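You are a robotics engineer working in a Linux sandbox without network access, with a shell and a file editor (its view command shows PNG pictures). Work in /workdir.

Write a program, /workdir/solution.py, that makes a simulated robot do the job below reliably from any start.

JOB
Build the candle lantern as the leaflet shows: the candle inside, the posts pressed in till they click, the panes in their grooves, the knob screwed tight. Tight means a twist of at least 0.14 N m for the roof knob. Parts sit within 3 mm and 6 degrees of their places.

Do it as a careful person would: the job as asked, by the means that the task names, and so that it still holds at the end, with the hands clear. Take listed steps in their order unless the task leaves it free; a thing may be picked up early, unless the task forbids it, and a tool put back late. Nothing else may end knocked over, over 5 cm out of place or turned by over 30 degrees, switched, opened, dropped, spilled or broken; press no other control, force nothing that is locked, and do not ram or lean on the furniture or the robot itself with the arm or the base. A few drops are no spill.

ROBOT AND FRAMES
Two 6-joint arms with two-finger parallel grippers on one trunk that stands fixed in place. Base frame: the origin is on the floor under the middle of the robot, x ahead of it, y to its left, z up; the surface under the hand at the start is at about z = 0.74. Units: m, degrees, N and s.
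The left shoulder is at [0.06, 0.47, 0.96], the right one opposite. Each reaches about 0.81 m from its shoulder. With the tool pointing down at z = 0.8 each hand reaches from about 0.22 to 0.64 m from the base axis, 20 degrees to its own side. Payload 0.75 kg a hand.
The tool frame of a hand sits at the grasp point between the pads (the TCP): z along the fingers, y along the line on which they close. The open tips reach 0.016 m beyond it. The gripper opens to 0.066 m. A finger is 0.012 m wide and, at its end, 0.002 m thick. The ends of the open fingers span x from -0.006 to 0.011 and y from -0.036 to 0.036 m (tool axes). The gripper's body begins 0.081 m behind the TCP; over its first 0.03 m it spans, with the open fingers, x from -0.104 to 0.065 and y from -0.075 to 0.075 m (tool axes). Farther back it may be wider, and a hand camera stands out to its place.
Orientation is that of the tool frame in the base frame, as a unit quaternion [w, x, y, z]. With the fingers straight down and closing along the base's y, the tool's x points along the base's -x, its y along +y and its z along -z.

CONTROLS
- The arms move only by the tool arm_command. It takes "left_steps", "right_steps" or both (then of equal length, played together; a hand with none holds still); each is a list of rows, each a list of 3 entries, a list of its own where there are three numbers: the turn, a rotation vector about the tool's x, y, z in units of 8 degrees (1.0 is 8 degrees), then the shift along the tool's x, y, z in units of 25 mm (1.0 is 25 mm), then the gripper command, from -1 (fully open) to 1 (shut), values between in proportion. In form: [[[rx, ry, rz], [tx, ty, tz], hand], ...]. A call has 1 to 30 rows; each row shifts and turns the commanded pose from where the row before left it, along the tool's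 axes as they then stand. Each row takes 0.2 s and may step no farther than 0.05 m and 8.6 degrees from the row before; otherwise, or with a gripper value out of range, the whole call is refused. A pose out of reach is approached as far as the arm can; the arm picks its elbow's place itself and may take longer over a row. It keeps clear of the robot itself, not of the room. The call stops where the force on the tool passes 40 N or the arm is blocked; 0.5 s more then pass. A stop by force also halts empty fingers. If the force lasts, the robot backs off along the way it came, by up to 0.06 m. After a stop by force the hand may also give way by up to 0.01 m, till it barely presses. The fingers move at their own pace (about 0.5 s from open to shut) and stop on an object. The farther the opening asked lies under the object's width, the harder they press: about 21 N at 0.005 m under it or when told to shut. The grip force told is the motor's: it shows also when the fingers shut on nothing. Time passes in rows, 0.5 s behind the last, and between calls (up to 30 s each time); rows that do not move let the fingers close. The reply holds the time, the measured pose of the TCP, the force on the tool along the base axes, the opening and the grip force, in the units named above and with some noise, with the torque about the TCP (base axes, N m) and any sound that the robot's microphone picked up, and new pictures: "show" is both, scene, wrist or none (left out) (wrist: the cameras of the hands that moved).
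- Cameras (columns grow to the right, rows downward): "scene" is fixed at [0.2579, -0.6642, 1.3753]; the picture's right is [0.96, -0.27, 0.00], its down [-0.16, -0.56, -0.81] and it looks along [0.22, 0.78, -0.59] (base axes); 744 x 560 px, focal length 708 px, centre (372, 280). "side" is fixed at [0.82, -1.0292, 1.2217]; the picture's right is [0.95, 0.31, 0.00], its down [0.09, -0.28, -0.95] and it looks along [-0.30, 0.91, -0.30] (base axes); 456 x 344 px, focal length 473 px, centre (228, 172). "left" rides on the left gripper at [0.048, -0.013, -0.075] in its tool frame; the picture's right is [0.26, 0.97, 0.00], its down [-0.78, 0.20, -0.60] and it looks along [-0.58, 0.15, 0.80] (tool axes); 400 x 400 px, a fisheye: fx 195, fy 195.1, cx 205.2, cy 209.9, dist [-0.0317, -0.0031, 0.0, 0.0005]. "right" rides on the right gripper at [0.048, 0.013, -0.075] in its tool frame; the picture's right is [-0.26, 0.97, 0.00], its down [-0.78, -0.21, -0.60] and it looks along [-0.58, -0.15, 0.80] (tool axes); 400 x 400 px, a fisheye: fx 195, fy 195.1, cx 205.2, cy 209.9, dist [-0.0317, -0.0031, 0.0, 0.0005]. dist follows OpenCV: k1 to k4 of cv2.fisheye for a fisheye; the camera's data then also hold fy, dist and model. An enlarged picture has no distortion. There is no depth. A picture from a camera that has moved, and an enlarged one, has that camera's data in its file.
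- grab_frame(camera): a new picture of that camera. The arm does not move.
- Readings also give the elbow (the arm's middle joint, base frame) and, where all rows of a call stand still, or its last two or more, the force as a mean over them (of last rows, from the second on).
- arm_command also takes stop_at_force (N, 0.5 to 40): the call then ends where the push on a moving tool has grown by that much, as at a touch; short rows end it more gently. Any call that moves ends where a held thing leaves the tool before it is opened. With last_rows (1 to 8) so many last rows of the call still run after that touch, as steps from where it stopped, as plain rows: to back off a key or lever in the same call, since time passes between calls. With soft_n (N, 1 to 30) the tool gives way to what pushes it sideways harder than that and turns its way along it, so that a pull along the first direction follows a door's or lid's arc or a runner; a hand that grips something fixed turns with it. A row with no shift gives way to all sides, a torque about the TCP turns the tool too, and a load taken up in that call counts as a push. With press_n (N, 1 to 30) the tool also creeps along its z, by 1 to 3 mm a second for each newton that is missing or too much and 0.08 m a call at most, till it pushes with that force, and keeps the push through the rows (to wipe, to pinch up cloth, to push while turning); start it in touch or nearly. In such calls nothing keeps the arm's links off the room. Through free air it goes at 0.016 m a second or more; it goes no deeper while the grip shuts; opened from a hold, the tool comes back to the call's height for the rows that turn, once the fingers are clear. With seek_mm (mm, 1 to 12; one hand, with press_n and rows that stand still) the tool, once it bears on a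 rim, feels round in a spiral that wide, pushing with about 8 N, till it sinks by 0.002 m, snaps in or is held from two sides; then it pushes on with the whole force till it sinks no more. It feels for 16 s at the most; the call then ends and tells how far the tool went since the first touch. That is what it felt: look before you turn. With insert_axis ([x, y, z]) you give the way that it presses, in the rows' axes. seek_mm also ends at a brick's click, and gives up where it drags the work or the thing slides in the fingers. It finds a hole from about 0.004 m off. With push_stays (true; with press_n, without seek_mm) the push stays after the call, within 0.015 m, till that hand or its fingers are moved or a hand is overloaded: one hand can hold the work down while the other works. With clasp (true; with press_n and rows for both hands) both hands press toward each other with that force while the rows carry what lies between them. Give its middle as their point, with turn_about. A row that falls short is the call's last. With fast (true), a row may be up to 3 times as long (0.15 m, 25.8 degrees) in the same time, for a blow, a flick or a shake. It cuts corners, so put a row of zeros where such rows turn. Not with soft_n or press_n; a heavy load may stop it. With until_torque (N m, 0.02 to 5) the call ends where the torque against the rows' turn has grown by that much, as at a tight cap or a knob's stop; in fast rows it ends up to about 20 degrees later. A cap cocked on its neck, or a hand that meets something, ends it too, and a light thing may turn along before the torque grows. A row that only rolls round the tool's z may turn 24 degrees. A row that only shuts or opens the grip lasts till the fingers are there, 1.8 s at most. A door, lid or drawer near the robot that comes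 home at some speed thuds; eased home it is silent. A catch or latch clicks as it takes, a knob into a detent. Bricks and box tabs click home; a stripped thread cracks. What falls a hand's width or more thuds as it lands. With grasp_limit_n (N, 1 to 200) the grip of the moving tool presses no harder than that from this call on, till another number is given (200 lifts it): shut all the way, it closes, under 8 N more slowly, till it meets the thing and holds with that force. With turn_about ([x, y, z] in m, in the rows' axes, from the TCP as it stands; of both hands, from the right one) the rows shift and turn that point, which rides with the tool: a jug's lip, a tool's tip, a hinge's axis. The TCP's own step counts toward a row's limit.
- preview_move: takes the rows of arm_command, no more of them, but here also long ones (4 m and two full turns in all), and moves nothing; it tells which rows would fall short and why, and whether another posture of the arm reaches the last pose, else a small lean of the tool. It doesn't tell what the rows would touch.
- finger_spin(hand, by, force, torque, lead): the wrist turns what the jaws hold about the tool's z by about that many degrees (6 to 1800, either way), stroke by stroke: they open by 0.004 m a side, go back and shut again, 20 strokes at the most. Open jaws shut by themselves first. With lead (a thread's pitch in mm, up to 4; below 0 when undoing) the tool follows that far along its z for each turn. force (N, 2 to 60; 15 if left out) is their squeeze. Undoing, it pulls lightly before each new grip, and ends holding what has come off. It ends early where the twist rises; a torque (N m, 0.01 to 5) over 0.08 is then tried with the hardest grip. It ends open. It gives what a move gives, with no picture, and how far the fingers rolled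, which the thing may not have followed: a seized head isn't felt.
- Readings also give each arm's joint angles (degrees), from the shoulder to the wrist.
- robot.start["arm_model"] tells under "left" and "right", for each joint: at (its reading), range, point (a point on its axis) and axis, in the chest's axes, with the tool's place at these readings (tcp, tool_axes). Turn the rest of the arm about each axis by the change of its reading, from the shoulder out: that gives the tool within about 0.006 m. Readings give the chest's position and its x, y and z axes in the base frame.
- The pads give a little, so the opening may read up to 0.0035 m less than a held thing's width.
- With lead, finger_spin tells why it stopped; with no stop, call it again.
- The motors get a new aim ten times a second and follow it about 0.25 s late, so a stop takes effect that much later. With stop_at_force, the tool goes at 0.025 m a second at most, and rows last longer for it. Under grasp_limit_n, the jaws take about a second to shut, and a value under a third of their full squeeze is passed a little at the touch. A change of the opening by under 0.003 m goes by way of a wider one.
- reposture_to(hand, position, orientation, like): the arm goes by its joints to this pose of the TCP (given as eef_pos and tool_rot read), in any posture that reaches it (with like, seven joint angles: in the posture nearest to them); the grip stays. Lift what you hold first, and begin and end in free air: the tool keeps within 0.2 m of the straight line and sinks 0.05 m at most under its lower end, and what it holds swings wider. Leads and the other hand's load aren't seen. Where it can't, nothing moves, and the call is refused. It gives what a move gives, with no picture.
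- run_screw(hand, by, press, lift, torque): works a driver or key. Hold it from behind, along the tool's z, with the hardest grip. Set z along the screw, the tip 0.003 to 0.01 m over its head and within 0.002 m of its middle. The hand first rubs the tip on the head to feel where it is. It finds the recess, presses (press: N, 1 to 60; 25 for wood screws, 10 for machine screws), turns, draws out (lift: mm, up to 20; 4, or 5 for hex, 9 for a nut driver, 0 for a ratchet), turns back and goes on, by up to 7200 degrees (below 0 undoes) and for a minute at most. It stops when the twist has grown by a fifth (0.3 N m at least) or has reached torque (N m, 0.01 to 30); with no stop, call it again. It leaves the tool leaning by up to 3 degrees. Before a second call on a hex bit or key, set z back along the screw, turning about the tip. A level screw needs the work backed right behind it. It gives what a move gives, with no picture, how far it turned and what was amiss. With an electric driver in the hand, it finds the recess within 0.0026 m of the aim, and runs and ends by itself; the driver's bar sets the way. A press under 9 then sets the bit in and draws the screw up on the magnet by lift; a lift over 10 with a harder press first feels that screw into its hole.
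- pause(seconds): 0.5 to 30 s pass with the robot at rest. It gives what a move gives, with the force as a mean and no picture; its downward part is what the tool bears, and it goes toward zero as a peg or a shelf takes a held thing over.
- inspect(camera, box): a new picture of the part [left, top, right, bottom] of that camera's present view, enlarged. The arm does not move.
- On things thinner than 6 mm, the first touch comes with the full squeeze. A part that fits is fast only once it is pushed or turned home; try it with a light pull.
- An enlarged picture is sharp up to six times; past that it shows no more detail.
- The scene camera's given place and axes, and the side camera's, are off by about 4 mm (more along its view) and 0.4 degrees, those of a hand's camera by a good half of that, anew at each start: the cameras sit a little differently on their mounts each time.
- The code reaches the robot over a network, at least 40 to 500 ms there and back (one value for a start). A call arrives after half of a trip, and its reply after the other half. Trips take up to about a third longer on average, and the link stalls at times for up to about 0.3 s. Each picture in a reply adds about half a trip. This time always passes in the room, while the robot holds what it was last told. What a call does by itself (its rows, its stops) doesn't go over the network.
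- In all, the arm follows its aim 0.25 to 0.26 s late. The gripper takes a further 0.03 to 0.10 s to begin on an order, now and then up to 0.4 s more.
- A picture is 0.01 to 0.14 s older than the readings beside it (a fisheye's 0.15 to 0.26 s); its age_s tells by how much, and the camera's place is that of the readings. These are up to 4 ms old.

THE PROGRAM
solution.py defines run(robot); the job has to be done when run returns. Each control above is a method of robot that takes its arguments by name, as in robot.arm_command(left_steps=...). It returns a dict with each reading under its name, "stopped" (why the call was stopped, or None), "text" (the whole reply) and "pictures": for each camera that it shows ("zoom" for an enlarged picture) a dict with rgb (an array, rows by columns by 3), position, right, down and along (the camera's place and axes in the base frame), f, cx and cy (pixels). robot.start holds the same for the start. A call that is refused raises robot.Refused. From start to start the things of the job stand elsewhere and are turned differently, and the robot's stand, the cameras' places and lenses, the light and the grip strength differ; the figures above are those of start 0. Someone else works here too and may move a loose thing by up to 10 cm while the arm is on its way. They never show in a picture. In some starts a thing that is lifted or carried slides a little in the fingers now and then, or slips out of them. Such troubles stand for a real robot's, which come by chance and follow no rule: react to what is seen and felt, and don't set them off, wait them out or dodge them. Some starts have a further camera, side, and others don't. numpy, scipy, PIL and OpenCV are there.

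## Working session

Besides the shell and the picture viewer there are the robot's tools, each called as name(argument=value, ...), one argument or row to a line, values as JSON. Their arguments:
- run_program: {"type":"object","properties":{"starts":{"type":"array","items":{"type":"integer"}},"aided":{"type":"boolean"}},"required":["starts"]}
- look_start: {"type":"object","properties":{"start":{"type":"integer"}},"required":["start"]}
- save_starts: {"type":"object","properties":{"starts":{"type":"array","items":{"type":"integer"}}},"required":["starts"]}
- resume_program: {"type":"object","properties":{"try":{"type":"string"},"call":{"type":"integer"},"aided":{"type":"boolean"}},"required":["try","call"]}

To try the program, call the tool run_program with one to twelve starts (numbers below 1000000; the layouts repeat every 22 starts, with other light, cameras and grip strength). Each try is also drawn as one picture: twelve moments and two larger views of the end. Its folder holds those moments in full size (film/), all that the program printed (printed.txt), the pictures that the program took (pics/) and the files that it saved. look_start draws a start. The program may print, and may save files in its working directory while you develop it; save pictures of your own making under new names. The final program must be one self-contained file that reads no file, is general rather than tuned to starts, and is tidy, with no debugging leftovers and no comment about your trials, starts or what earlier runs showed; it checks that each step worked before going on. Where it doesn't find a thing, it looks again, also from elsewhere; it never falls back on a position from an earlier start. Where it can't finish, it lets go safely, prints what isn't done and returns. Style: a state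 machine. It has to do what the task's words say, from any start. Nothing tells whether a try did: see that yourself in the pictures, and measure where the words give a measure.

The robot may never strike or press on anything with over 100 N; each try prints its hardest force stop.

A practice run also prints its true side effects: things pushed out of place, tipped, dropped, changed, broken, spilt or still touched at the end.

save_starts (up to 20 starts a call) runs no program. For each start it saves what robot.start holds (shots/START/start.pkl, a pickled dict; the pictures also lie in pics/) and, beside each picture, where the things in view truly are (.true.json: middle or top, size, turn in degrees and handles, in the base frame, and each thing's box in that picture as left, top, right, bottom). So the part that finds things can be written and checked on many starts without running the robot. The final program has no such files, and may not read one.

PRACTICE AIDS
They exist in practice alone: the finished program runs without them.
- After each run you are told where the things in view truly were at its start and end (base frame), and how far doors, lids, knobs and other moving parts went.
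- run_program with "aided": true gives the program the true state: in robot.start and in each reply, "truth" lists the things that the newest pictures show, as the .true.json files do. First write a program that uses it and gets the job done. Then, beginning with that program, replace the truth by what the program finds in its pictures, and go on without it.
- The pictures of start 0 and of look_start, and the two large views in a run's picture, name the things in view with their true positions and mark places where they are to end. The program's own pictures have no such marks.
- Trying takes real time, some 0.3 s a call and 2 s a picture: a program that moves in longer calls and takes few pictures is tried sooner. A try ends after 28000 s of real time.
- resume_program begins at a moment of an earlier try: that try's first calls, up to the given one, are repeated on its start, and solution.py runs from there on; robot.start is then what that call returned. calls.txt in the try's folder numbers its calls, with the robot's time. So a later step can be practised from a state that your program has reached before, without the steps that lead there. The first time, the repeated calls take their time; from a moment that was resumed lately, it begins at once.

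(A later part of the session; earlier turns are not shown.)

View /workdir/runs/046_start118/film.png

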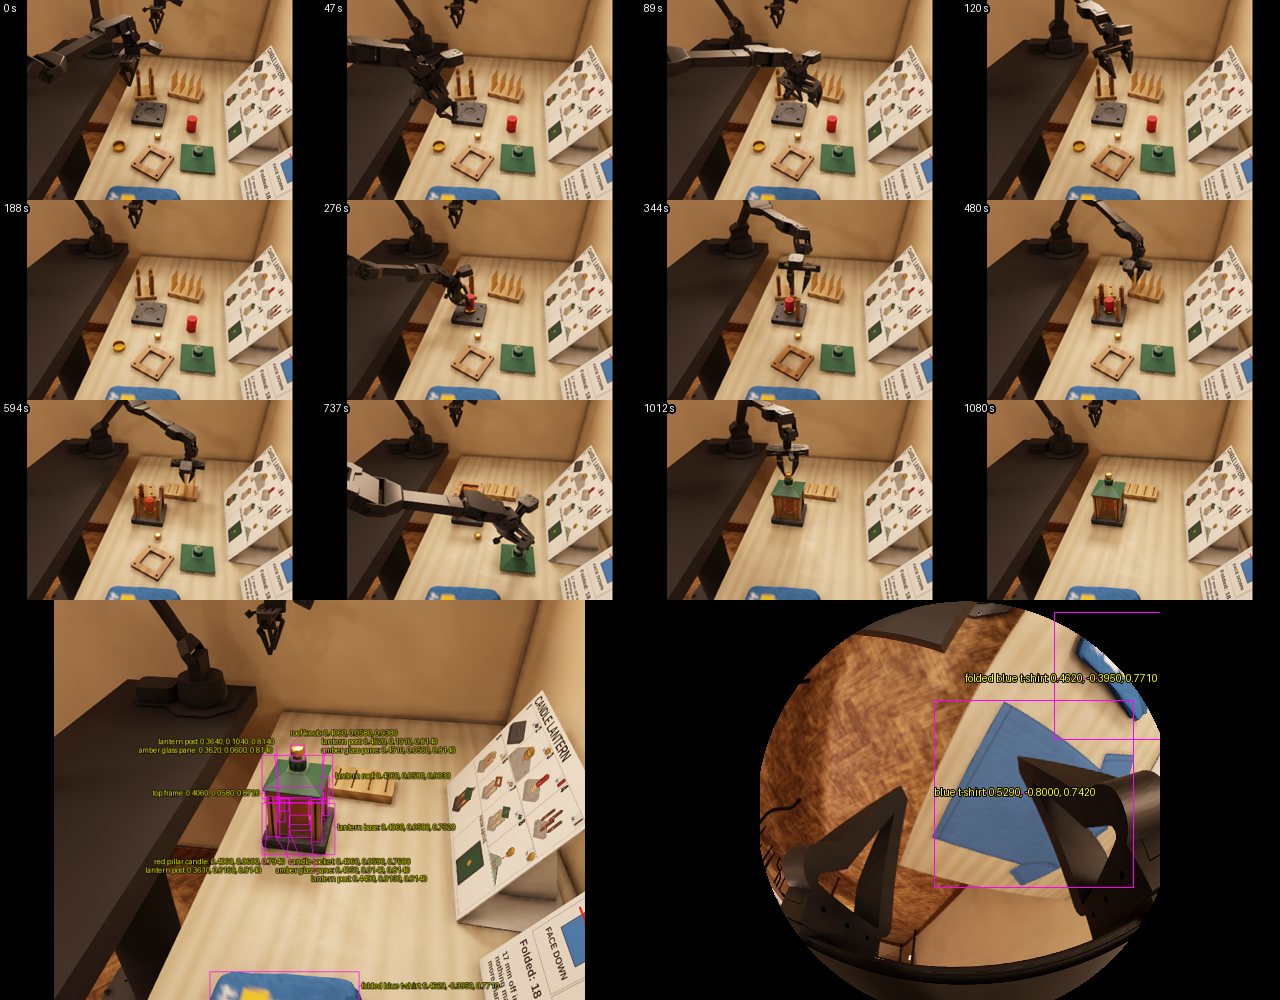

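```bash
cd /workdir && grep -A1 -E "lower 0.0 push 5" runs/046_start118/log.txt | grep lower; grep "seated" runs/046_start118/log.txt | sed -n 7,10p; echo; sed -n 73,125p runs/046_start113/log.txt | cut -c1-170; echo; sed -n 398,451p runs/046_start110/log.txt | cut -c1-170 | grep -v review; echo; grep -B22 -A3 "does not come to rest" runs/046_start117/log.txt | cut -c1-170
```

```text
  lower 0.0 push 5: [-0.09 -0.26  0.58] [-0.26  0.17  0.09] [-5.3  8.9  4.2] 2.0
  lower 0.0 push 5: [-0.68 -0.23  2.21] [-0.09  0.18 -0.  ] [-5.8  5.1  6.6] 2.4
  lower 0.0 push 5: [0.06 0.71 0.54] [ 0.09  0.18 -0.12] [-1.6  1.8  4. ] 2.0
  lower 0.0 push 5: [0.33 0.98 1.28] [ 0.19  0.08 -0.04] [-5.5  3.6  9.9] 2.0
  seated 0.99 159 [-0.66 -0.07  0.26] [-0.24  0.62 -0.36] match 0.63
  seated 0.98 136 [ 0.35 -1.03 -0.58] [-0.61 -0.04 -0.07] match 0.49
  seated 0.98 104 [ 0.07  0.11 -0.29] [-0.08 -1.36  0.39] match 0.52
  seated 0.95 110 [0.01 0.82 0.36] [ 0.13 -0.4  -0.04] match 0.53

  drag base [-163.0456  -35.3732    0.    ] merit 0.79 left [0.0 44.9 36.5] yaw 0.0 lean [0. 0.]
  track base 1.0 0.78 181 [0.27 0.2  0.34] [-0.03 -0.02 -0.01]
  other frame 0.74 330
  other roof 0.66 87
  other post rack 0.7 105
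  other pane rack 0.83 38
    settle 2 [-0.7 -0.5  0.5] [-45. -27.  52.   2.  66.  52.] [ 0.04  0.24  0.34  0.17 -0.12  0.11] [-7.6  6.9  3.4]
    settle 3 [-0.7 -0.6  0.4] [-45. -27.  52.   1.  66.  52.] [ 0.08  0.26  0.34  0.17 -0.13  0.09] [-6.2  6.9  2.9]
  pinch base miss [0.8 0.7 0.5] opening 43.0
    haul 0 [-7.7 -6.6  0. ] dz -0.2 [0. 0. 0.] 6 [ 5.8 -3.4 11.2] 42.5
    haul 1 [-16.2 -13.6   0. ] dz -0.3 [-2.2 -1.9  0. ] 6.0 [ 9.5 -1.2  9.1] 42.5
    haul 2 [-24.5 -18.6   0. ] dz -0.0 [-6.7 -5.7  0. ] 6.0 [19.3 -5.4  8.8] 42.2
    haul 3 [-29.2 -22.5   0. ] dz -0.2 [-13.5 -10.9   0. ] 6.0 [19.6  0.2  9.6] 42.2
  track base 0.98 0.8 173 [ 0.6  -0.63  0.42] [-0.05 -0.02 -1.33]
  dragged, off [158.8086  34.8468   1.6855]
drag: the base did not follow
== state 100 recover t=304.9 cpu=166
  review base 0.68 1616 [ 0.03  0.27 -0.25] [-0.02 -0.04 -0.02]
  review frame 0.71 1721 [-0.2  -0.03 -0.28] [-0.01  0.03 -0.03]
  review roof 0.64 2203 [ 0.11 -0.25 -0.33] [-0.01  0.01  0.  ]
  review post rack 0.64 2137 [ 0.23  0.03 -0.18] [-0.07 -0.02 -0.02]
  review pane rack 0.55 1521 [ 0.11 -0.25 -0.22] [-0.05 -0.08 -0.1 ]
  review candle 0.76 465 [-0.05 -0.36  0.25] [0.  0.  2.8]
  review socket 0.7 285 [ 1.56 -1.35 -0.08] [-0.    0.   -8.23]
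  review knob 0.6 812 [-1.13 -0.26 -0.27] [-0.   -0.   -0.01]
== state 119 decide t=346.6 cpu=167
-- drag #119 t=346.6
  drag base [-158.5445  -34.901     0.    ] merit 0.93 left [0.0 44.9 36.5] yaw 0.0 lean [0. 0.]
  track base 0.39 0.2 181 [-28.47  23.47  -0.17] [  0.02  -0.02 -12.87]
drag: the base is not where it was
== state 123 recover t=362.1 cpu=169
  review base 0.16 1569 [-2.07 -0.27 -0.05] [ 0.01 -0.01 -1.68]
  review frame 0.67 1820 [ 0.42  0.11 -0.29] [-0.01 -0.02  0.08]
  review roof 0.64 1917 [-0.14  0.4  -0.  ] [-0.02 -0.    0.04]
  review post rack 0.61 3241 [-0.22  0.02 -0.21] [-0.   -0.03 -0.02]
  review pane rack 0.55 866 [-0.16  0.27 -0.01] [-0.02 -0.01 -0.02]
  review candle 0.74 709 [ 0.33 -0.15  0.14] [-0.01  0.01  0.65]
  review socket 0.61 570 [-0.34  0.7  -0.37] [-0.    0.   -7.02]
  review knob 0.61 821 [ 0.37  0.41 -0.16] [-0. -0. -0.]
  search base 0.75/0.30 [465.8 37.6 739.8] yaw 83.7 lean [-0. -0.]
  find base [(0.75, None)]
== state 143 decide t=413.0 cpu=176
-- drag #143 t=413.0
  drag base [-135.8364   12.418     0.    ] merit 0.87 left [-2.2 44.9 37.5] yaw 180.0 lean [-9.9  0. ]
  track base 0.98 0.78 181 [ 0.86 -0.5   0.42] [-0.03  0.    0.05]
    settle 2 [ 0.1  1.1 -0.8] [-48. -28.  54.  -7.  59.  53.] [ 0.1   0.62  0.55 -0.05 -0.03  0.15] [-4.7  5.7  0.3]
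    settle 3 [ 0.5 -0.1 -0.7] [-47. -28.  54.  -8.  59.  53.] [ 0.1   0.58  0.58 -0.08  0.    0.14] [-4.4  4.6  0.3]
  pinch base miss [-0.4  1.   0.4] opening 42.2
    haul 0 [-10.2  -1.   -0. ] dz 0.1 [0. 0. 0.] 6 [ 13.9 -12.7   0. ] 42.1
    haul 1 [-13.3  -4.5   0. ] dz -0.1 [-2.9 -0.3  0. ] 6.0 [ 15.2 -12.6  -0.1] 42.1
    haul 2 [-16.   -6.7   0. ] dz -0.0 [-6.6 -1.5  0. ] 6.0 [ 16.2 -11.3   1.5] 42.1
    haul 3 [-16.1  -8.3  -0. ] dz 0.1 [-11.1  -3.4   0. ] 6.0 [17.2 -9.6  1.8] 42.1
    haul 4 [-12.9  -7.6   0. ] dz -0.1 [-15.6  -5.7   0. ] 6.0 [16.7 -6.9  3.9] 42.0

  plan pane seat 0.34 left [603.6 179.1 827.9] yaw -88.0 lean [  0.7 -19.6] -> [323.9 50.1 845.9] yaw -98.7 lean [ -3.  -19.4]
  track pane rack 0.97 0.65 231 [-1.06  0.25  0.45] [ 0.01  0.01 -0.08]
  other base 0.44 573
  other roof 0.74 74
    settle 2 [-0.6  0.2 -2.6] [-23. -21.  24. -17.  77.  69.] [ 0.24  1.4  -0.27  0.11  0.36  0.26] [ 7.2 -3.   0.8]
    settle 2 [ 0.7 -0.8  4.9] [-23. -19.  29. -18.  71.  71.] [ 0.21  1.48 -0.1   0.08  0.46  0.18] [14.3 -6.7 -0.1]
    settle 3 [ 0.3 -0.5  2.6] [-23. -19.  28. -18.  71.  71.] [ 0.21  1.6  -0.11  0.14  0.47  0.2 ] [12.2 -3.8 -0.7]
  pinch pane miss [ 0.3 -0.5  2.6] opening 2.4
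  hold 0.91 0.52 168 [ 0.06  0.78 -0.43] [-0.04 -0.31 -0.02] 2.4
-- carry #383 t=895.6
-- align #385 t=906.0
  track base 0.79 0.54 1744 [0.54 0.08 0.89] [ 0.01 -0.07 -0.01]
  hold 0.48 0.34 311 [-0.04  0.31 -1.41] [-0.14  1.22 -0.4 ] 2.4
   slid? 0.76 0.5 [  1.07  -0.13 -12.24] [ 0.11 -6.25 -0.3 ]
    settle 2 [-2.3  1.5 -7.5] [-55. -56.  70.  -9.  63.  49.] [ 0.48 -0.05  0.38 -0.07  0.24  0.3 ] [-1.6  3.2  8.6]
    settle 3 [-1.8  1.7 -7.4] [-55. -56.  70.  -9.  63.  49.] [ 0.53 -0.46  0.33 -0.11  0.15  0.18] [ 0.7  0.4 13.2]
  track base 0.81 0.55 1678 [-0.37 -0.07  0.81] [-0.02  0.02 -0.07]
  hold 0.66 0.39 287 [ 0.53 -0.44 -0.79] [ 1.06 -0.51 -0.17] 2.2
   slid? 0.71 0.42 [ 4.52  0.38 23.36] [ 0.48 -1.29  0.47]
    settle 2 [-4.5 -1.5 -7.5] [-55. -56.  71.  -8.  62.  49.] [ 0.85 -1.42 -0.08 -0.03  0.13  0.07] [-2.4  9.  21.1]
    settle 3 [-7.  -4.  -5.6] [-55. -56.  71.  -8.  63.  49.] [ 1.16 -1.74 -0.2   0.2   0.21  0.15] [-4.7 13.1 19.3]
  aligned 1.29 [-6.99 -3.99 -5.59] off [  5.01  -6.3  113.59] [-0.43  0.28  0.25]
align: the pane does not come to rest over its place
== state 395 recover t=922.5 cpu=190
-- carry #408 t=954.6
-- align #412 t=975.8
  track base 0.8 0.52 1627 [-0.29  0.13  0.74] [-0.05 -0.01  0.05]
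  hold 0.42 0.23 280 [ 0.58 -0.17 -0.96] [-0.11 -0.01 -0.6 ] 2.2
   slid? 0.98 0.56 [ 2.71  0.89 15.76] [ -0.38 -12.12   0.12]
    settle 2 [ 1.  -0.2  0.5] [-59. -50.  57.  -0.  79.  42.] [ 0.14  0.55  0.81  0.14 -0.05  0.31] [ 2.8 -3.6  0.5]
  track base 0.78 0.5 1605 [-0.25  0.05  0.7 ] [-0.06 -0.02  0.06]
  hold 0.91 0.51 170 [ 0.24 -0.13 -0.01] [-0.   -0.16  0.09] 2.2
    settle 2 [-0.1  0.6  1.3] [-59. -49.  56.  -0.  79.  42.] [ 0.16  0.56  0.83  0.09 -0.06  0.34] [ 3.9 -6.7  0.7]
    settle 3 [ 0.  -0.   1.8] [-59. -49.  57.  -0.  79.  42.] [ 0.16  0.64  0.85  0.09 -0.1   0.34] [ 0.3  0.1 -1.8]
  aligned 0.16 [ 0.04 -0.04  1.84] off [  0.04   0.05 106.16] [ 0.08 -0.04 -0.  ]
-- insert #421 t=989.7
  lower 91.0 push None: [ 0.91 -0.26 90.45] [-0.09 -0.06 -0.  ] [-0.5  3.2 -1.7] 2.2
  track base 0.77 0.52 1517 [ 0.08 -0.25  0.63] [-0.06 -0.01 -0.01]
  hold 0.85 0.54 167 [-0.29 -0.06 -0.1 ] [ 0.06 -0.75  0.18] 2.2
  entered [-0.23 -0.18 90.38] [-0.03  0.53 -0.08]
  lower 51.0 push None: [-0.26  0.19 49.84] [-0.11 -0.08 -0.01] [ 2.2 -3.3 -1.1] 2.2
  lower 2.0 push None: [-0.32  0.12  1.68] [-0.17  0.05 -0.1 ] [ 2.2 -2.9  0.2] 2.2
  lower 0.0 push None: [-0.52  0.16  1.69] [-0.    0.06 -0.02] [-2.2  2.9 -1. ] 2.2
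  lower 0.0 push 5: [-0.85 -0.74  1.39] [-0.26  0.29 -0.01] [-4.2  5.6 10.9] 2.2
-- release #428 t=1004.0
  track base 0.76 0.54 870 [-0.02  0.29  0.24] [ 0.01 -0.05 -0.03]
  seated 0.92 151 [0.46 0.1  0.24] [-0.03 -0.02  0.05] match 0.56
== state 432 decide t=1009.9 cpu=192

  aligned 0.35 [-0.11  0.01 -0.31] off [  0.01  -0.11 108.31] [-0.05  0.09  0.19]
-- insert #372 t=748.0
  lower 91.0 push None: [ 0.34  0.04 90.92] [-0.2   0.08  0.2 ] [-0.8  1.1 -1.9] 2.1
  track base 0.85 0.57 1396 [0.23 0.31 0.39] [ 0.02 -0.09 -0.06]
  hold 0.86 0.53 250 [ 2.15 -0.33  0.18] [0.38 0.29 0.11] 2.1
  entered [ 0.69  0.53 89.1 ] [-0.21  0.44  0.08]
  lower 51.0 push None: [ 0.28  0.56 49.01] [ 0.2  -0.16 -0.03] [ 0.6 -1.  -1.6] 2.1
  lower 2.0 push None: [-0.75 -0.29 12.75] [-0.19  0.41  0.07] [-1.2  2.2 13.2] 2.1
retry: pane 1
-- align #378 t=761.4
  track base 0.88 0.56 1587 [-0.14 -0.38  0.4 ] [-0.04 -0.1   0.05]
  hold 0.86 0.54 282 [ 1.74 -0.33 -0.62] [ 0.5   1.2  -0.03] 2.1
    settle 2 [-2.3  2.1 -5.2] [-61. -50.  57.  -9.  74.  45.] [ 0.28  0.83 -0.58  0.11  0.37  0.25] [ 5.2 -6.4  9.1]
    settle 3 [-1.8  1.4 -4.9] [-61. -50.  57.  -9.  74.  45.] [ 0.32  0.69 -0.73  0.1   0.37  0.26] [ 4.7 -7.4  8.4]
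  track base 0.88 0.57 1588 [0.59 0.17 0.38] [-0.09 -0.15  0.12]
  hold 0.88 0.53 278 [ 1.94 -0.6  -0.13] [-0.05  0.67 -0.07] 2.1
    settle 2 [-3.4 -1.7 -4.2] [-60. -49.  57.  -9.  75.  45.] [ 0.5   0.25 -0.95  0.2   0.45  0.25] [ 4.9 -4.6 13.2]
    settle 3 [-3.4 -2.7 -3.6] [-60. -49.  57.  -9.  75.  45.] [ 0.63  0.08 -0.98  0.26  0.56  0.22] [ 4.6 -2.6 13.6]
    settle 4 [-3.7 -2.4 -3.5] [-60. -49.  57.  -9.  75.  45.] [ 0.77 -0.07 -1.04  0.34  0.66  0.22] [ 0.6  3.9 10.7]
    settle 5 [-4.4 -2.2 -2.8] [-60. -49.  57.  -9.  75.  45.] [ 0.91 -0.19 -1.1   0.46  0.72  0.23] [-3.5 10.5  9.8]
    settle 6 [-4.9 -1.3 -2.5] [-60. -49.  57.  -9.  75.  45.] [ 1.07 -0.3  -1.16  0.53  0.69  0.25] [ 1.7  1.5 15.3]
  aligned 0.71 [-4.92 -1.25 -2.48] off [  2.35  -4.5  110.48] [-0.22  0.32  0.31]
align: the pane does not come to rest over its place
== state 391 recover t=775.0 cpu=187
  review base 0.51 2666 [-0.75 -0.05 -0.06] [-0.   -0.03 -0.11]
  review frame 0.65 953 [0.07 0.34 0.07] [0.02 0.01 0.08]
```

```bash
cd /workdir && ls runs/046_start110/pics/*.png | sed 's/.*\///' | awk -F_ '$1>=395 && $1<=470' | tr '\n' ' '; sed -n 380,396p runs/046_start110/calls.txt
```

```text
395_left.png 399_left.png 400_zoom.png 403_left.png 404_zoom.png 406_left.png 407_zoom.png 415_left.png 417_left.png 426_left.png 429_left.png 430_zoom.png 434_left.png 435_zoom.png 443_scene.png 444_zoom.png 447_right.png 449_right.png 451_right.png 456_left.png 457_zoom.png 460_left.png 461_zoom.png 467_left.png 468_zoom.png 380 890.9 s arm_command
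381 892.7 s arm_command
382 895.6 s arm_command
383 896.1 s grab_frame
384 901.3 s arm_command
385 906.0 s arm_command
386 906.4 s grab_frame
387 907.1 s inspect
388 910.8 s arm_command
389 912.8 s arm_command
390 914.5 s arm_command
391 914.9 s grab_frame
392 915.5 s inspect
393 918.6 s arm_command
394 920.6 s arm_command
395 922.5 s arm_command
396 923.9 s arm_command
```

```bash
cd /workdir; ls; wc -l src/*; ls runs | tail -30; cat build.py
```

```text
build.py
dev
montage.py
pics
runs
shots
solution.py
src
start0
tmp
   112 src/10_geometry.py
   307 src/20_shapes.py
   225 src/30_vision.py
   289 src/40_arm.py
   180 src/50_world.py
   144 src/55_find.py
   391 src/60_plan.py
   228 src/70_work.py
   505 src/90_machine.py
  2381 total
037_start78
037_start79
037_start80
037_start82
037_start83
038_start80
039_start76
040_start76
041_start77
042_start77
043_start108
043_start109
043_start86
043_start87
043_start90
043_start92
044_start108
045_start87
046_start110
046_start111
046_start113
046_start115
046_start116
046_start117
046_start118
046_start119
046_start120
046_start121
046_start122
046_start131
"""build.py [experiment.py [run_dir call]] : writes solution.py"""
import glob,sys,base64
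s=''.join(open(f).read() for f in sorted(glob.glob('/workdir/src/*.py')))
if len(sys.argv)>1:
    s+=open('/workdir/dev/harness.py').read()
    if len(sys.argv)>2:
        s+="import base64\nSTATE=base64.b64decode(%r)\nCALL=%s\n"%(base64.b64encode(open(f'/workdir/runs/{sys.argv[2]}/state_{sys.argv[3]}.pkl','rb').read()),sys.argv[3])
    else: s+="STATE=None\nCALL=0\n"
    s+=open(sys.argv[1]).read()
if len(sys.argv)==1: s=''.join(l for l in s.splitlines(True) if not l.rstrip().endswith('#D'))
compile(s,'solution.py','exec')
open('/workdir/solution.py','w').write(s)
```

```bash
cd /workdir; cat src/10_geometry.py src/20_shapes.py src/40_arm.py
```

```text
import copy
import itertools
import math

import cv2
import numpy as np
from scipy.spatial import ConvexHull, cKDTree
from scipy.spatial.transform import Rotation

MM = 0.001
DEG = math.pi / 180
UP = np.array([0.0, 0.0, 1.0])
TABLE = 0.74


# ---------------------------------------------------------------- geometry

def norm(v):
    return float(np.linalg.norm(v))


def unit(v):
    return np.asarray(v, float) / max(norm(v), 1e-12)


def wrap(angle, period=2 * math.pi):
    return (angle + period / 2) % period - period / 2


def turn(vector):
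    return cv2.Rodrigues(np.array(vector, float))[0]


def turn_vector(R):
    skew = np.array([R[2, 1] - R[1, 2], R[0, 2] - R[2, 0], R[1, 0] - R[0, 1]]) / 2
    cosine = (np.trace(R) - 1) / 2
    if cosine < -0.9:
        return Rotation.from_matrix(R).as_rotvec()
    return unit(skew) * math.atan2(norm(skew), cosine)


def rot_x(a):
    c, s = math.cos(a), math.sin(a)
    return np.array([[1.0, 0, 0], [0, c, -s], [0, s, c]])


def rot_y(a):
    c, s = math.cos(a), math.sin(a)
    return np.array([[c, 0, s], [0, 1.0, 0], [-s, 0, c]])


def rot_z(a):
    c, s = math.cos(a), math.sin(a)
    return np.array([[c, -s, 0], [s, c, 0], [0, 0, 1.0]])


def pose(p=(0, 0, 0), R=None):
    T = np.eye(4)
    T[:3, 3] = p
    if R is not None:
        T[:3, :3] = R
    return T


def upright(x, y, z, yaw=0.0):
    return pose((x, y, z), rot_z(yaw))


def inv(T):
    return pose(-T[:3, :3].T @ T[:3, 3], T[:3, :3].T)


def apply(T, points):
    return np.asarray(points) @ T[:3, :3].T + T[:3, 3]


def shifted(T, shift):
    return pose(T[:3, 3] + shift, T[:3, :3])


def lifted(T, height):
    return shifted(T, UP * height)


def nudged(T, step):
    """T shifted by step[:3] and turned by step[3:], both along its own axes."""
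    return T @ pose(step[:3], turn(step[3:]))


def gap(A, B):
    """The step that nudges A into B."""
    D = inv(A) @ B
    return np.r_[D[:3, 3], turn_vector(D[:3, :3])]


def adjoint(T):
    """Carries a small step along T's own axes over to the frame in which T is given."""
    A = np.kron(np.eye(2), T[:3, :3])
    A[:3, 3:] = np.cross(T[:3, 3], T[:3, :3].T).T
    return A


def yaw_of(T):
    return math.atan2(T[1, 0] - T[0, 1], T[0, 0] + T[1, 1])


def lean_of(T):
    return math.acos(min(1.0, max(-1.0, T[2, 2])))


def apart(A, B):
    return norm(A[:2, 3] - B[:2, 3])


# ---------------------------------------------------------------- the parts' shapes

class Shape:
    """Edges, round flanks and convex solids of a part. Given in mm, kept in m; z is up from its seat."""

    def __init__(self, spacing=3.0, clear=False):
        self.spacing, self.clear = spacing, clear
        self.corners = np.zeros((0, 3))
        self.points = np.zeros((0, 3))
        self.tangents = np.zeros((0, 3))
        self.weights = np.zeros(0)
        self.ids = np.zeros(0, int)
        self.flanks = []
        self.solids = []
        self.middle, self.radius = np.zeros(3), 0.0
        self.tilt, self.stance = 0.0, np.eye(4)

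    def _edge(self, points, tangents, weight):
        self.ids = np.r_[self.ids, np.full(len(points), len(self.ids))]
        self.points = np.vstack([self.points, points * MM])
        self.tangents = np.vstack([self.tangents, tangents])
        self.weights = np.r_[self.weights, np.full(len(points), weight)]

    def line(self, a, b, weight=1.0, trim=1.0, spacing=None):
        a, b = np.array(a, float), np.array(b, float)
        length = norm(b - a)
        count = max(2, round((length - 2 * trim) / (spacing or self.spacing)) + 1)
        along = np.linspace(trim, length - trim, count)[:, None]
        self._edge(a + unit(b - a) * along, np.tile(unit(b - a), (count, 1)), weight)

    def rectangle(self, hx, hy, z, at=(0, 0), **how):
        corners = [(at[0] + sx * hx, at[1] + sy * hy, z) for sx, sy in CORNERS]
        for k in range(4):
            self.line(corners[k - 1], corners[k], **how)

    def circle(self, radius, z, at=(0, 0), weight=1.0):
        count = max(12, round(2 * math.pi * radius / self.spacing))
        a = np.arange(count) * 2 * math.pi / count
        self._edge(np.c_[at[0] + radius * np.cos(a), at[1] + radius * np.sin(a), np.full(count, z)],
                   np.c_[-np.sin(a), np.cos(a), np.zeros(count)], weight)

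    def flank(self, radius, low, high, at=(0, 0), weight=1.0):
        heights = np.linspace(low, high, max(3, round((high - low) / self.spacing) + 1))
        self.flanks.append((np.array(at) * MM, radius * MM, heights * MM, weight))

    def hull(self, corners):
        corners = np.array(corners, float) * MM
        self.solids.append(np.unique(ConvexHull(corners).equations.round(7), axis=0))
        self.corners = np.vstack([self.corners, corners])
        self.middle = (self.corners.min(0) + self.corners.max(0)) / 2
        self.radius = np.linalg.norm(self.corners - self.middle, axis=1).max()

    def block(self, hx, hy, low, high, at=(0, 0)):
        self.hull([(at[0] + sx * hx, at[1] + sy * hy, z) for sx, sy in CORNERS for z in (low, high)])

    def drum(self, radius, low, high):
        self.hull([(radius * math.cos(a), radius * math.sin(a), z)
                   for a in np.arange(12) * math.pi / 6 for z in (low, high)])

    def toppled(self, tilt):
        """The same part with its top leaning by tilt toward x, its middle over the origin and its lowest point at z = 0."""
        other, R = copy.copy(self), rot_y(tilt)
        other.tilt, other.stance = tilt, pose(-R @ self.middle * (1, 1, 0) - UP * (self.corners @ R[2]).min(), R)
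        other.points, other.corners, other.middle = (apply(other.stance, a) for a in (self.points, self.corners, self.middle))
        other.tangents = self.tangents @ R.T
        other.solids = [planes @ inv(other.stance) for planes in self.solids]
        return other

    def samples(self, eye):
        """Edge points with tangents, weights and edge numbers; round flanks as seen from eye."""
        parts = [(self.points, self.tangents, self.weights, self.ids)]
        for k, (at, radius, heights, weight) in enumerate(self.flanks):
            d = apply(inv(self.stance), eye)[:2] - at
            if norm(d) > 1.05 * radius:
                for side in (-1, 1):
                    a = math.atan2(d[1], d[0]) + side * math.acos(radius / norm(d))
                    xy = at + radius * np.array([math.cos(a), math.sin(a)])
                    n = len(heights)
                    parts.append((apply(self.stance, np.c_[np.tile(xy, (n, 1)), heights]), np.tile(self.stance[:3, 2], (n, 1)),
                                  np.full(n, weight), np.full(n, -4 * k - side - 2)))
        return [np.concatenate(column) for column in zip(*parts)]

    def hides(self, points, eye, margin=0.0):
        """Which points lie behind one of the solids, swollen by the margin, seen from eye."""
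        hidden = np.zeros(len(points), bool)
        rays = eye - points
        share = np.clip(((self.middle - points) * rays).sum(1) / (rays * rays).sum(1), 0, 1)
        if not (np.linalg.norm(points + share[:, None] * rays - self.middle, axis=1) < self.radius + margin).any():
            return hidden
        for planes in self.solids:
            depth = points @ planes[:, :3].T + planes[:, 3] + 0.15 * MM - margin
            rate = rays @ planes[:, :3].T
            rate[np.abs(rate) < 1e-12] = 1e-12
            t = -depth / rate
            enter = np.where(rate < 0, t, 0).max(axis=1)
            leave = np.where(rate > 0, t, 1).min(axis=1)
            hidden |= np.maximum(enter, 0) < np.minimum(leave, 1)
        return hidden

    def distance(self, points):
        """How near the nearest of the points comes to the solids, at the least."""
        if not len(points):
            return 1.0
        return min((points @ planes[:, :3].T + planes[:, 3]).max(axis=1).min() for planes in self.solids)


CORNERS = ((1, 1), (-1, 1), (-1, -1), (1, -1))
POST_SPAN = 44.0
BASE_TOP = 24.0
RECESS_DEPTH = 4.0
SOCKET_FLOOR = 3.0
POST_TOP = 102.0
TENON = 12.0
FRAME_TOP = 12.0
SPIGOT = 7.0
CHIMNEY_TOP = 55.0
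STUD_TOP = 64.0
THREAD = 6.0
KNOB_TOP = 23.0
RACK_SPAN = 30.0
RACK_TOP = 20.0
SLOTS = (-60.0, -20.0, 20.0, 60.0)
SLOT_FLOOR = 6.0


def base_shape():
    s = Shape(4.0)
    s.rectangle(66, 66, BASE_TOP, trim=7)
    s.rectangle(66, 66, 0, trim=7, weight=0.4)
    s.circle(23.7, BASE_TOP)
    for sx, sy in CORNERS:
        s.rectangle(5.3, 5.3, BASE_TOP, (sx * POST_SPAN, sy * POST_SPAN), trim=2, spacing=2)
    s.block(66, 62, 0, BASE_TOP)
    s.block(62, 66, 0, BASE_TOP)
    return s


def socket_shape():
    s = Shape(2.5)
    s.circle(23, 16)
    s.circle(21.4, 16, weight=0.5)
    s.circle(23, 0.3, weight=0.7)
    s.flank(23, 2, 14)
    s.drum(23.3, 0, 15.6)
    return s


def candle_shape():
    s = Shape(2.5)
    s.circle(18, 62, weight=0.7)
    s.circle(19.5, 60.6, weight=0.5)
    s.circle(19.5, 1, weight=0.7)
    s.flank(19.5, 4, 58)
    s.drum(19.7, 0, 60.6)
    return s


def wick_shape():
    s = Shape(0.7)
    s.flank(0.8, 63.5, 68)
    return s


def post_shape():
    s = Shape(4.0)
    for sx, sy in CORNERS:
        s.line((9 * sx, 9 * sy, 0), (9 * sx, 9 * sy, POST_TOP), trim=3)
        s.block(3.4, 3.4, 0, POST_TOP, (5.6 * sx, 5.6 * sy))
        for a, b in ((9, 2.2), (2.2, 9)):
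            s.line((a * sx, b * sy, 0), (a * sx, b * sy, POST_TOP - 8), trim=3)
        for z, inner in ((0, 2.2), (POST_TOP, 3.4)):
            s.line((9 * sx, inner * sy, z), (9 * sx, 9 * sy, z), spacing=1.5)
            s.line((inner * sx, 9 * sy, z), (9 * sx, 9 * sy, z), spacing=1.5)
    s.block(5, 5, 0, POST_TOP)
    s.flank(3, POST_TOP + 1.5, POST_TOP + 6.5)
    return s


def pane_shape():
    """The pane stands along x; y is through the glass."""
    s = Shape(2.0, clear=True)
    corners = [(38.5, 0), (38.5, 100), (-38.5, 100), (-38.5, 0)]
    for (x0, z0), (x1, z1) in zip(corners, corners[1:] + corners[:1]):
        s.line((x0, -1.5, z0), (x0, 1.5, z0), trim=0.8, spacing=0.35)
        for y in (-1.5, 1.5):
            s.line((x0, y, z0), (x1, y, z1), trim=1.5)
    s.block(38.5, 1.5, 0, 100)
    return s


def frame_shape():
    s = Shape(3.5)
    for z, weight in ((FRAME_TOP, 1.0), (0, 0.5)):
        s.rectangle(55, 55, z, trim=6, weight=weight)
        s.rectangle(33, 33, z, trim=2, weight=weight)
    for sx, sy in CORNERS:
        s.circle(3.7, FRAME_TOP, (sx * POST_SPAN, sy * POST_SPAN))
    for side in (-44, 44):
        s.block(11, 52, 0, FRAME_TOP, (side, 0))
        s.block(52, 11, 0, FRAME_TOP, (0, side))
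    return s


def roof_shape():
    s = Shape(3.5)
    eaves, ridge = SPIGOT + 3.5, 33.5
    s.rectangle(58, 58, eaves, trim=3)
    s.rectangle(58, 58, SPIGOT, trim=3, weight=0.5)
    s.rectangle(19.7, 19.7, ridge, trim=3, weight=0.4)
    for sx, sy in CORNERS:
        s.line((58 * sx, 58 * sy, eaves), (19.7 * sx, 19.7 * sy, ridge), trim=4, weight=0.6)
    s.circle(16.2, CHIMNEY_TOP - 0.4, weight=0.4)
    s.flank(17, ridge + 2, CHIMNEY_TOP - 3, weight=0.6)
    s.flank(3, CHIMNEY_TOP + 1.5, STUD_TOP - 2)
    s.circle(2.4, STUD_TOP - 0.3, weight=0.4)
    s.hull([(h * sx, h * sy, z) for sx, sy in CORNERS for h, z in ((58, SPIGOT), (58, eaves), (19.7, ridge))])
    s.drum(17, ridge, CHIMNEY_TOP - 1)
    return s


def knob_shape():
    s = Shape(2.0)
    s.circle(13.3, 19.3)
    s.circle(11, 21.9, weight=0.5)
    s.circle(13.3, 9.7)
    s.circle(9, 0.3, weight=0.4)
    s.flank(13.3, 11, 18)
    s.drum(13.5, 9.7, 19.3)
    s.drum(11.2, 18, 21.9)
    s.drum(9, 0, 10)
    return s


def post_rack_shape():
    s = Shape(4.0)
    s.rectangle(52, 52, RACK_TOP, trim=7)
    s.rectangle(52, 52, 0, trim=7, weight=0.5)
    s.block(52, 48, 0, RACK_TOP)
    s.block(48, 52, 0, RACK_TOP)
    return s


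def pane_rack_shape():
    """The slots run along x."""
    s = Shape(4.0)
    s.rectangle(52, 78, 24, trim=7)
    s.rectangle(52, 78, 0, trim=7, weight=0.5)
    for y in SLOTS:
        for side in (-2, 2):
            s.line((-40, y + side, 24), (40, y + side, 24), trim=3, weight=0.6, spacing=6)
    s.block(52, 74, 0, 24)
    s.block(48, 78, 0, 24)
    return s


def finger_shape(side):
    """One finger in the tool's axes, its pad at y = 0."""
    s = Shape()
    rings = ((17, -7, 10, 3), (-42, -14, 25, 24), (-72, -18, 27, 26))
    s.hull([(x, side * y, z) for z, back, front, thick in rings for x in (back, front) for y in (-0.5, thick)])
    s.hull([(x, side * y, z) for x in (15, 33) for y in (2, 23) for z in (-43, -66)])
    return s


def palm_shape():
    """The fingers' rail, the bracket behind it and the wrist, in the tool's axes."""
    s = Shape()
    s.block(29, 76, -97, -73, (3, 0))
    s.block(42, 26, -140, -96, (-66, 0))
    s.block(36, 36, -230, -97)
    return s


def lens_shape(side):
    s = Shape()
    s.block(13, 13, -95, -69, (54, -13 * side))
    return s


def link_shape(length):
    s = Shape()
    s.hull([(x, 35 * sy, 35 * sz) for x in (-45, length + 45) for sy, sz in CORNERS])
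    return s


def plate_shape():
    """The plate on which the arms stand, in the base frame."""
    s = Shape(15.0)
    s.line((181, -600, 824), (181, 600, 824))
    s.block(100, 600, 780, 824, (81, 0))
    return s


FINGERS = {side: finger_shape(side) for side in (-1, 1)}
LENSES = {side: lens_shape(side) for side in (-1, 1)}
PALM = palm_shape()
WICK = wick_shape()
LINK = link_shape(300)
PLATE = plate_shape()
SHAPES = {"base": base_shape(), "socket": socket_shape(), "candle": candle_shape(), "post": post_shape(),
          "pane": pane_shape(), "frame": frame_shape(), "roof": roof_shape(), "knob": knob_shape(),
          "post rack": post_rack_shape(), "pane rack": pane_rack_shape()}
# The other ways in which a round part that has fallen may come to rest.
TOPPLED = {kind: [SHAPES[kind].toppled(tilt * DEG) for tilt in tilts]
           for kind, tilts in {"knob": (90, 61, 180), "candle": (90,)}.items()}


# ---------------------------------------------------------------- the arms

UPPER_ARM, FOREARM, WRIST = 0.30594, 0.3, 0.1998
TOOL_AXES = np.array([[0, 0, 1.0], [0, 1, 0], [-1, 0, 0]])
JOINT_LOW = np.array([-150, -150, 16, -110, 14, -170]) * DEG
JOINT_HIGH = np.array([150, -9.2, 150, 110, 122, 170]) * DEG
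STIFFNESS = np.array([4.0, 5.0, 4.5, 2.0, 2.8, 1.0]) / DEG
FULL_OPENING = 0.066


class Trouble(Exception):
    """A step did not go as planned; the state machine looks again and decides anew."""


def forward(q):
    """The tool's pose from the shoulder."""
    upper = rot_z(q[0]) @ rot_y(q[1])
    lower = upper @ rot_y(q[2])
    hand = lower @ rot_x(q[3]) @ rot_y(q[4]) @ rot_x(q[5])
    return pose(UPPER_ARM * upper[:, 0] + FOREARM * lower[:, 0] + WRIST * hand[:, 0], hand @ TOOL_AXES)


def backward(T):
    """The elbow-up joint angles for a tool pose from the shoulder; the elbow is straight where it is too far."""
    x, y, z = T[:3, 3] - WRIST * T[:3, 2]
    bend = (x * x + y * y + z * z - UPPER_ARM ** 2 - FOREARM ** 2) / (2 * UPPER_ARM * FOREARM)
    elbow = math.acos(min(1.0, max(-1.0, bend)))
    swing = math.atan2(y, x)
    lift = -math.atan2(z, math.hypot(x, y)) - math.atan2(FOREARM * math.sin(elbow), UPPER_ARM + FOREARM * math.cos(elbow))
    M = (rot_z(swing) @ rot_y(lift + elbow)).T @ T[:3, :3] @ TOOL_AXES.T
    return np.array([swing, lift, elbow, math.atan2(M[1, 0], -M[2, 0]), math.acos(min(1.0, max(-1.0, M[0, 0]))),
                     math.atan2(M[0, 1], M[0, 2])])


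def pointing(heading, pitch=0.0):
    """The tool's axes with the fingers down, leaning by pitch toward heading and closing across it."""
    return rot_z(heading) @ rot_y(-pitch) @ np.diag([-1.0, 1, -1])


def levers(q):
    """How the tool shifts and turns along its own axes for a turn of each joint."""
    here = forward(q)
    return np.stack([gap(here, forward(q + d)) for d in np.eye(6) * 1e-6], axis=1) / 1e-6


class Friction:
    """Learns where the joints come to rest: at their aim plus sag, short of it by drag in the way they came."""

    REVERSAL = np.array([0.08, 0.1, 0.15, 0.12, 0.15, 0.12]) * DEG
    DRIFT = np.r_[0.2, 0.4, 0.4, 0.4, 0.4, 0.4, 0.02, 0.08, 0.04, 0.02, 0.02, 0.02] * DEG
    SCATTER = np.r_[[0.5 * MM] * 3, [0.17 * DEG] * 3]

    def __init__(self):
        self.sag = np.array([0, 0.65, 0, 0, 0, 0]) * DEG
        self.drag = np.array([0.14, 0.78, 0.36, 0.2, 0.25, 0.15]) * DEG
        self.doubt = np.diag((2 * self.DRIFT) ** 2)

    def forget(self, share):
        self.doubt += np.diag(self.DRIFT ** 2) * min(share, 1.0)

    def learn(self, q, miss, ways):
        back = np.linalg.inv(levers(q))
        noise = back @ np.diag(self.SCATTER ** 2) @ back.T + np.diag((0.4 * self.REVERSAL) ** 2)
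        H = np.hstack([np.eye(6), -np.diag(ways)])
        gain = self.doubt @ H.T @ np.linalg.inv(H @ self.doubt @ H.T + noise)
        step = gain @ miss
        self.sag = self.sag + step[:6]
        self.drag = np.clip(self.drag + step[6:], 0, 2 * DEG)
        self.doubt = self.doubt - gain @ H @ self.doubt


class Arm:
    """Moves one arm in true poses. Its flaws are the offsets of its joints, its root and its camera."""

    spread = np.r_[[3 * DEG] * 6, [3 * MM] * 3, [0.2 * DEG] * 3, [2.5 * MM] * 3, [0.3 * DEG] * 3]
    jitter = np.r_[[0.25 * MM] * 3, [0.07 * DEG] * 3]

    def __init__(self, robot, name):
        self.robot, self.name = robot, name
        self.side = 1 if name == "left" else -1
        self.shoulder = pose((0.06, 0.47 * self.side, 0.96))
        self.flaws = np.zeros(len(self.spread))
        self.held = self.grasped = None
        self.asked = FULL_OPENING
        self.snaps, self.adrift = 0, False
        self._read(robot.start)
        self.mount = inv(self.shoulder @ forward(self.q)) @ View(robot.start["pictures"][name]).T
        self.friction = Friction()
        self.aim = self.shoulder @ forward(self.q - self.friction.sag)

    def _read(self, reply):
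        w, x, y, z = reply[self.name + "_tool_rot"]
        read = pose(reply[self.name + "_eef_pos"], Rotation.from_quat([x, y, z, w]).as_matrix())
        self.q = backward(inv(self.shoulder) @ read)
        self.opening = reply[self.name + "_gripper_width"]
        self.force = np.array(reply[self.name + "_contact_force"])
        self.twist = float(np.dot(reply[self.name + "_torque"], -self.tool[:3, 2]))
        self.snaps += "snap" in reply.get("text", "")

    def tool_at(self, q, flaws=None):
        flaws = self.flaws if flaws is None else flaws
        return nudged(self.shoulder, flaws[6:12]) @ forward(q + flaws[:6])

    def camera_at(self, q, flaws=None):
        flaws = self.flaws if flaws is None else flaws
        return nudged(self.tool_at(q, flaws) @ self.mount, flaws[12:])

    @property
    def tool(self):
        return self.tool_at(self.q)

    def joints(self, T):
        return backward(inv(nudged(self.shoulder, self.flaws[6:12])) @ T) - self.flaws[:6]

    def slack(self, T):
        """How far the joint nearest to its limit is from it, in radians; below zero out of reach."""
        q = self.joints(T)
        return float(min((q - JOINT_LOW).min(), (JOINT_HIGH - q).min()))

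    def heading_to(self, point):
        return math.atan2(point[1] - self.shoulder[1, 3], point[0] - self.shoulder[0, 3])

    # -- commands

    def _row(self, step):
        grip = float(np.clip(1 - 2 * self.asked / FULL_OPENING, -1, 1))
        return [(step[3:] / (8 * DEG)).tolist(), (step[:3] / (25 * MM)).tolist(), grip]

    def _send(self, rows, options):
        """Plays the rows. True if they ended early at the torque that the options ask for."""
        size = math.ceil(len(rows) / math.ceil(len(rows) / 30))
        for first in range(0, len(rows), size):
            try:
                reply = self.robot.arm_command(**{self.name + "_steps": rows[first:first + size]}, **options)
            except self.robot.Refused as refusal:
                self.aim = self.shoulder @ forward(self.q)
                raise Trouble(f"the {self.name} arm refused: {refusal}") from refusal
            self._read(reply)
            self.adrift |= "out of reach" in reply["text"]
            if reply["stopped"]:
                self.aim, self.adrift = self.shoulder @ forward(self.q), False
                if "until_torque" in options and "torque" in reply["stopped"]:
                    return True
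                raise Trouble(f"the {self.name} arm {reply['stopped']}")
        return False

    def _aim_at(self, path, options):
        """Aims at the joint angles of the path, one row for each, more where a step is too long."""
        rows = []
        for q in path:
            goal = self.shoulder @ forward(q - self.friction.sag)
            step = gap(self.aim, goal)
            for left in range(max(1, math.ceil(max(norm(step[:3]) / 0.048, norm(step[3:]) / (8.3 * DEG)))), 0, -1):
                step = gap(self.aim, goal) / left
                rows.append(self._row(step))
                self.aim = nudged(self.aim, step)
        self._send(rows, options)

    def _bend(self, q, force):
        """How much farther the soft joints must aim for the tool to push with that force."""
        return levers(q)[:3].T @ self.tool_at(q)[:3, :3].T @ force / STIFFNESS

    def follow(self, path, free=True, push=None, pull=None, **options):
        """Follows a path of joint angles, each aimed at beyond its friction.

        In free air the miss at its end teaches the friction, or else where the aim lies, if a row has fallen short.
        push is a force that builds up at the end of the path; pull is one that is kept up all the way.
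        """
        friction, ways, aims = self.friction, np.zeros(6), []
        for before, q in zip([self.q] + path, path):
            ways = np.clip(ways + (q - before) / friction.REVERSAL, -1, 1)
            aims.append(q + friction.drag * ways)
        friction.forget(0.004 + np.abs(path[-1] - self.q).max() / (40 * DEG))
        if pull is not None:
            aims = [aim + self._bend(path[-1], pull) for aim in aims + aims[-1:]]
        elif push is not None:
            count = 2 + int(norm(push) / 2)
            aims += [aims[-1] + self._bend(path[-1], push) * min(1.0, k / count) for k in range(1, count + 3)]
        else:
            aims += aims[-1:] * 2 + path[-1:]
        self._aim_at(aims, options)
        if free and self.adrift:
            self.aim, self.adrift = self.shoulder @ forward(self.q - friction.sag), False
            friction.forget(1.0)
        elif free:
            friction.learn(self.q, self.q - path[-1], ways)

    def haul(self, way, press):
        """Drags what the fingers pinch along tool poses, pulling the harder the more it lags. Gives the last lag."""
        pull = np.zeros(3)
        for k, T in enumerate(way + way[-1:] * 4):
            self.follow(self.line(self.tool, T, 0.02), free=False, pull=pull - press * UP)
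            lag = (T[:3, 3] - self.tool[:3, 3]) * (1, 1, 0)
            print("    haul", k, (lag * 1000).round(1), "dz %.1f" % ((self.tool[2, 3] - T[2, 3]) * 1000), pull.round(1), round(press, 1), self.force, round(self.opening * 1000, 1))  #D
            if norm(lag) > 0.033 or (k >= len(way) - 1 and norm(lag) < 0.0045):
                break
            press = min(12.0, press + 2000 * max(0.0, self.tool[2, 3] - T[2, 3] - 0.5 * MM))
            pull = pull + 280 * lag
            pull *= min(1.0, 20 / max(norm(pull), 1e-9))
        return norm(lag)

    def roll(self, angle, step, rests=0, **options):
        """Turns the last joint alone. True if a torque that the options ask for has ended the turn."""
        count = max(1, math.ceil(abs(angle) / step))
        self.aim = self.aim @ pose(R=rot_z(angle))
        rows = [self._row(np.r_[np.zeros(5), angle / count])] * count + [self._row(np.zeros(6))] * rests
        return self._send(rows, options)

    def relax(self):
        """Stops pushing."""
        self._aim_at([self.q] * 2, {})

    def grip(self, opening, **options):
        self.asked = min(opening, FULL_OPENING)
        self._send([self._row(np.zeros(6))] * 3, options)

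    def line(self, start, end, pace):
        """Joint angles along a straight line, so many metres to the row."""
        step = gap(start, end)
        count = max(1, math.ceil(max(norm(step[:3]) / pace, norm(step[3:]) / (4 * pace))))
        return [self.joints(nudged(start, step * k / count)) for k in range(1, count + 1)]

    def glide(self, T, pace=0.01, **how):
        self.follow(self.line(self.tool, T, pace), **how)

    def settle(self, T, within, height, point=(0, 0, 0), tries=6):
        """Comes to rest at T in free air, with that point of the tool's frame so near to its place."""
        for attempt in range(tries + 1):
            miss = apply(T, point) - apply(self.tool, point)
            if attempt >= 2: print("    settle", attempt, (miss * 1000).round(1), (self.q / DEG).round(), (self.friction.sag / DEG).round(2), self.force)  #D
            if (norm(miss[:2]) < within and abs(miss[2]) < height and norm(gap(self.tool, T)[3:]) < 0.8 * DEG
                    or attempt == tries or attempt >= 3 and norm(miss) > 7 * MM):
                return miss
            self.glide(T, 0.008)

    # -- pictures

    def hand_solids(self, T, opening):
        fingers = [(FINGERS[side], T @ pose((0, side * opening / 2, 0))) for side in (-1, 1)]
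        return fingers + [(PALM, T), (LENSES[self.side], T)]

    def solids(self, q):
        """The upper arm, the forearm and the hand at those joint angles."""
        upper = self.shoulder @ pose(R=rot_z(q[0]) @ rot_y(q[1]))
        return [(LINK, upper), (LINK, upper @ pose((UPPER_ARM, 0, 0), rot_y(q[2]))),
                *self.hand_solids(self.tool_at(q), self.opening)]

    def _placed(self, data):
        view = View(data)
        view.owner, view.q = self, backward(inv(self.shoulder) @ view.T @ inv(self.mount))
        view.T = self.camera_at(view.q)
        view.blockers = self.hand_solids(self.tool_at(view.q), self.opening)[:3]
        return view

    def look(self):
        return self._placed(self.robot.grab_frame(camera=self.name)["pictures"][self.name])

    def zoom(self, view, points):
        """An enlarged picture round those points of the view."""
        return self._placed(self.robot.inspect(camera=self.name, box=view.box(points))["pictures"]["zoom"])


class Watcher:
    """A camera that is fixed in the room. Its flaws are the error of its given pose."""

    spread = np.r_[4 * MM, 4 * MM, 8 * MM, [0.4 * DEG] * 3]
    jitter = np.r_[[0.05 * MM] * 3, [0.005 * DEG] * 3]

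    def __init__(self, robot, name, arms):
        self.robot, self.name, self.arms = robot, name, arms
        self.flaws = np.zeros(6)

    def camera_at(self, given, flaws=None):
        return nudged(given, self.flaws if flaws is None else flaws)

    def _placed(self, data):
        view = View(data)
        view.owner, view.q = self, view.T
        view.T = self.camera_at(view.q)
        view.blockers = [body for arm in self.arms for body in arm.solids(arm.q)]
        return view

    def look(self):
        return self._placed(self.robot.grab_frame(camera=self.name)["pictures"][self.name])

    def zoom(self, view, points):
        return self._placed(self.robot.inspect(camera=self.name, box=view.box(points))["pictures"]["zoom"])
```

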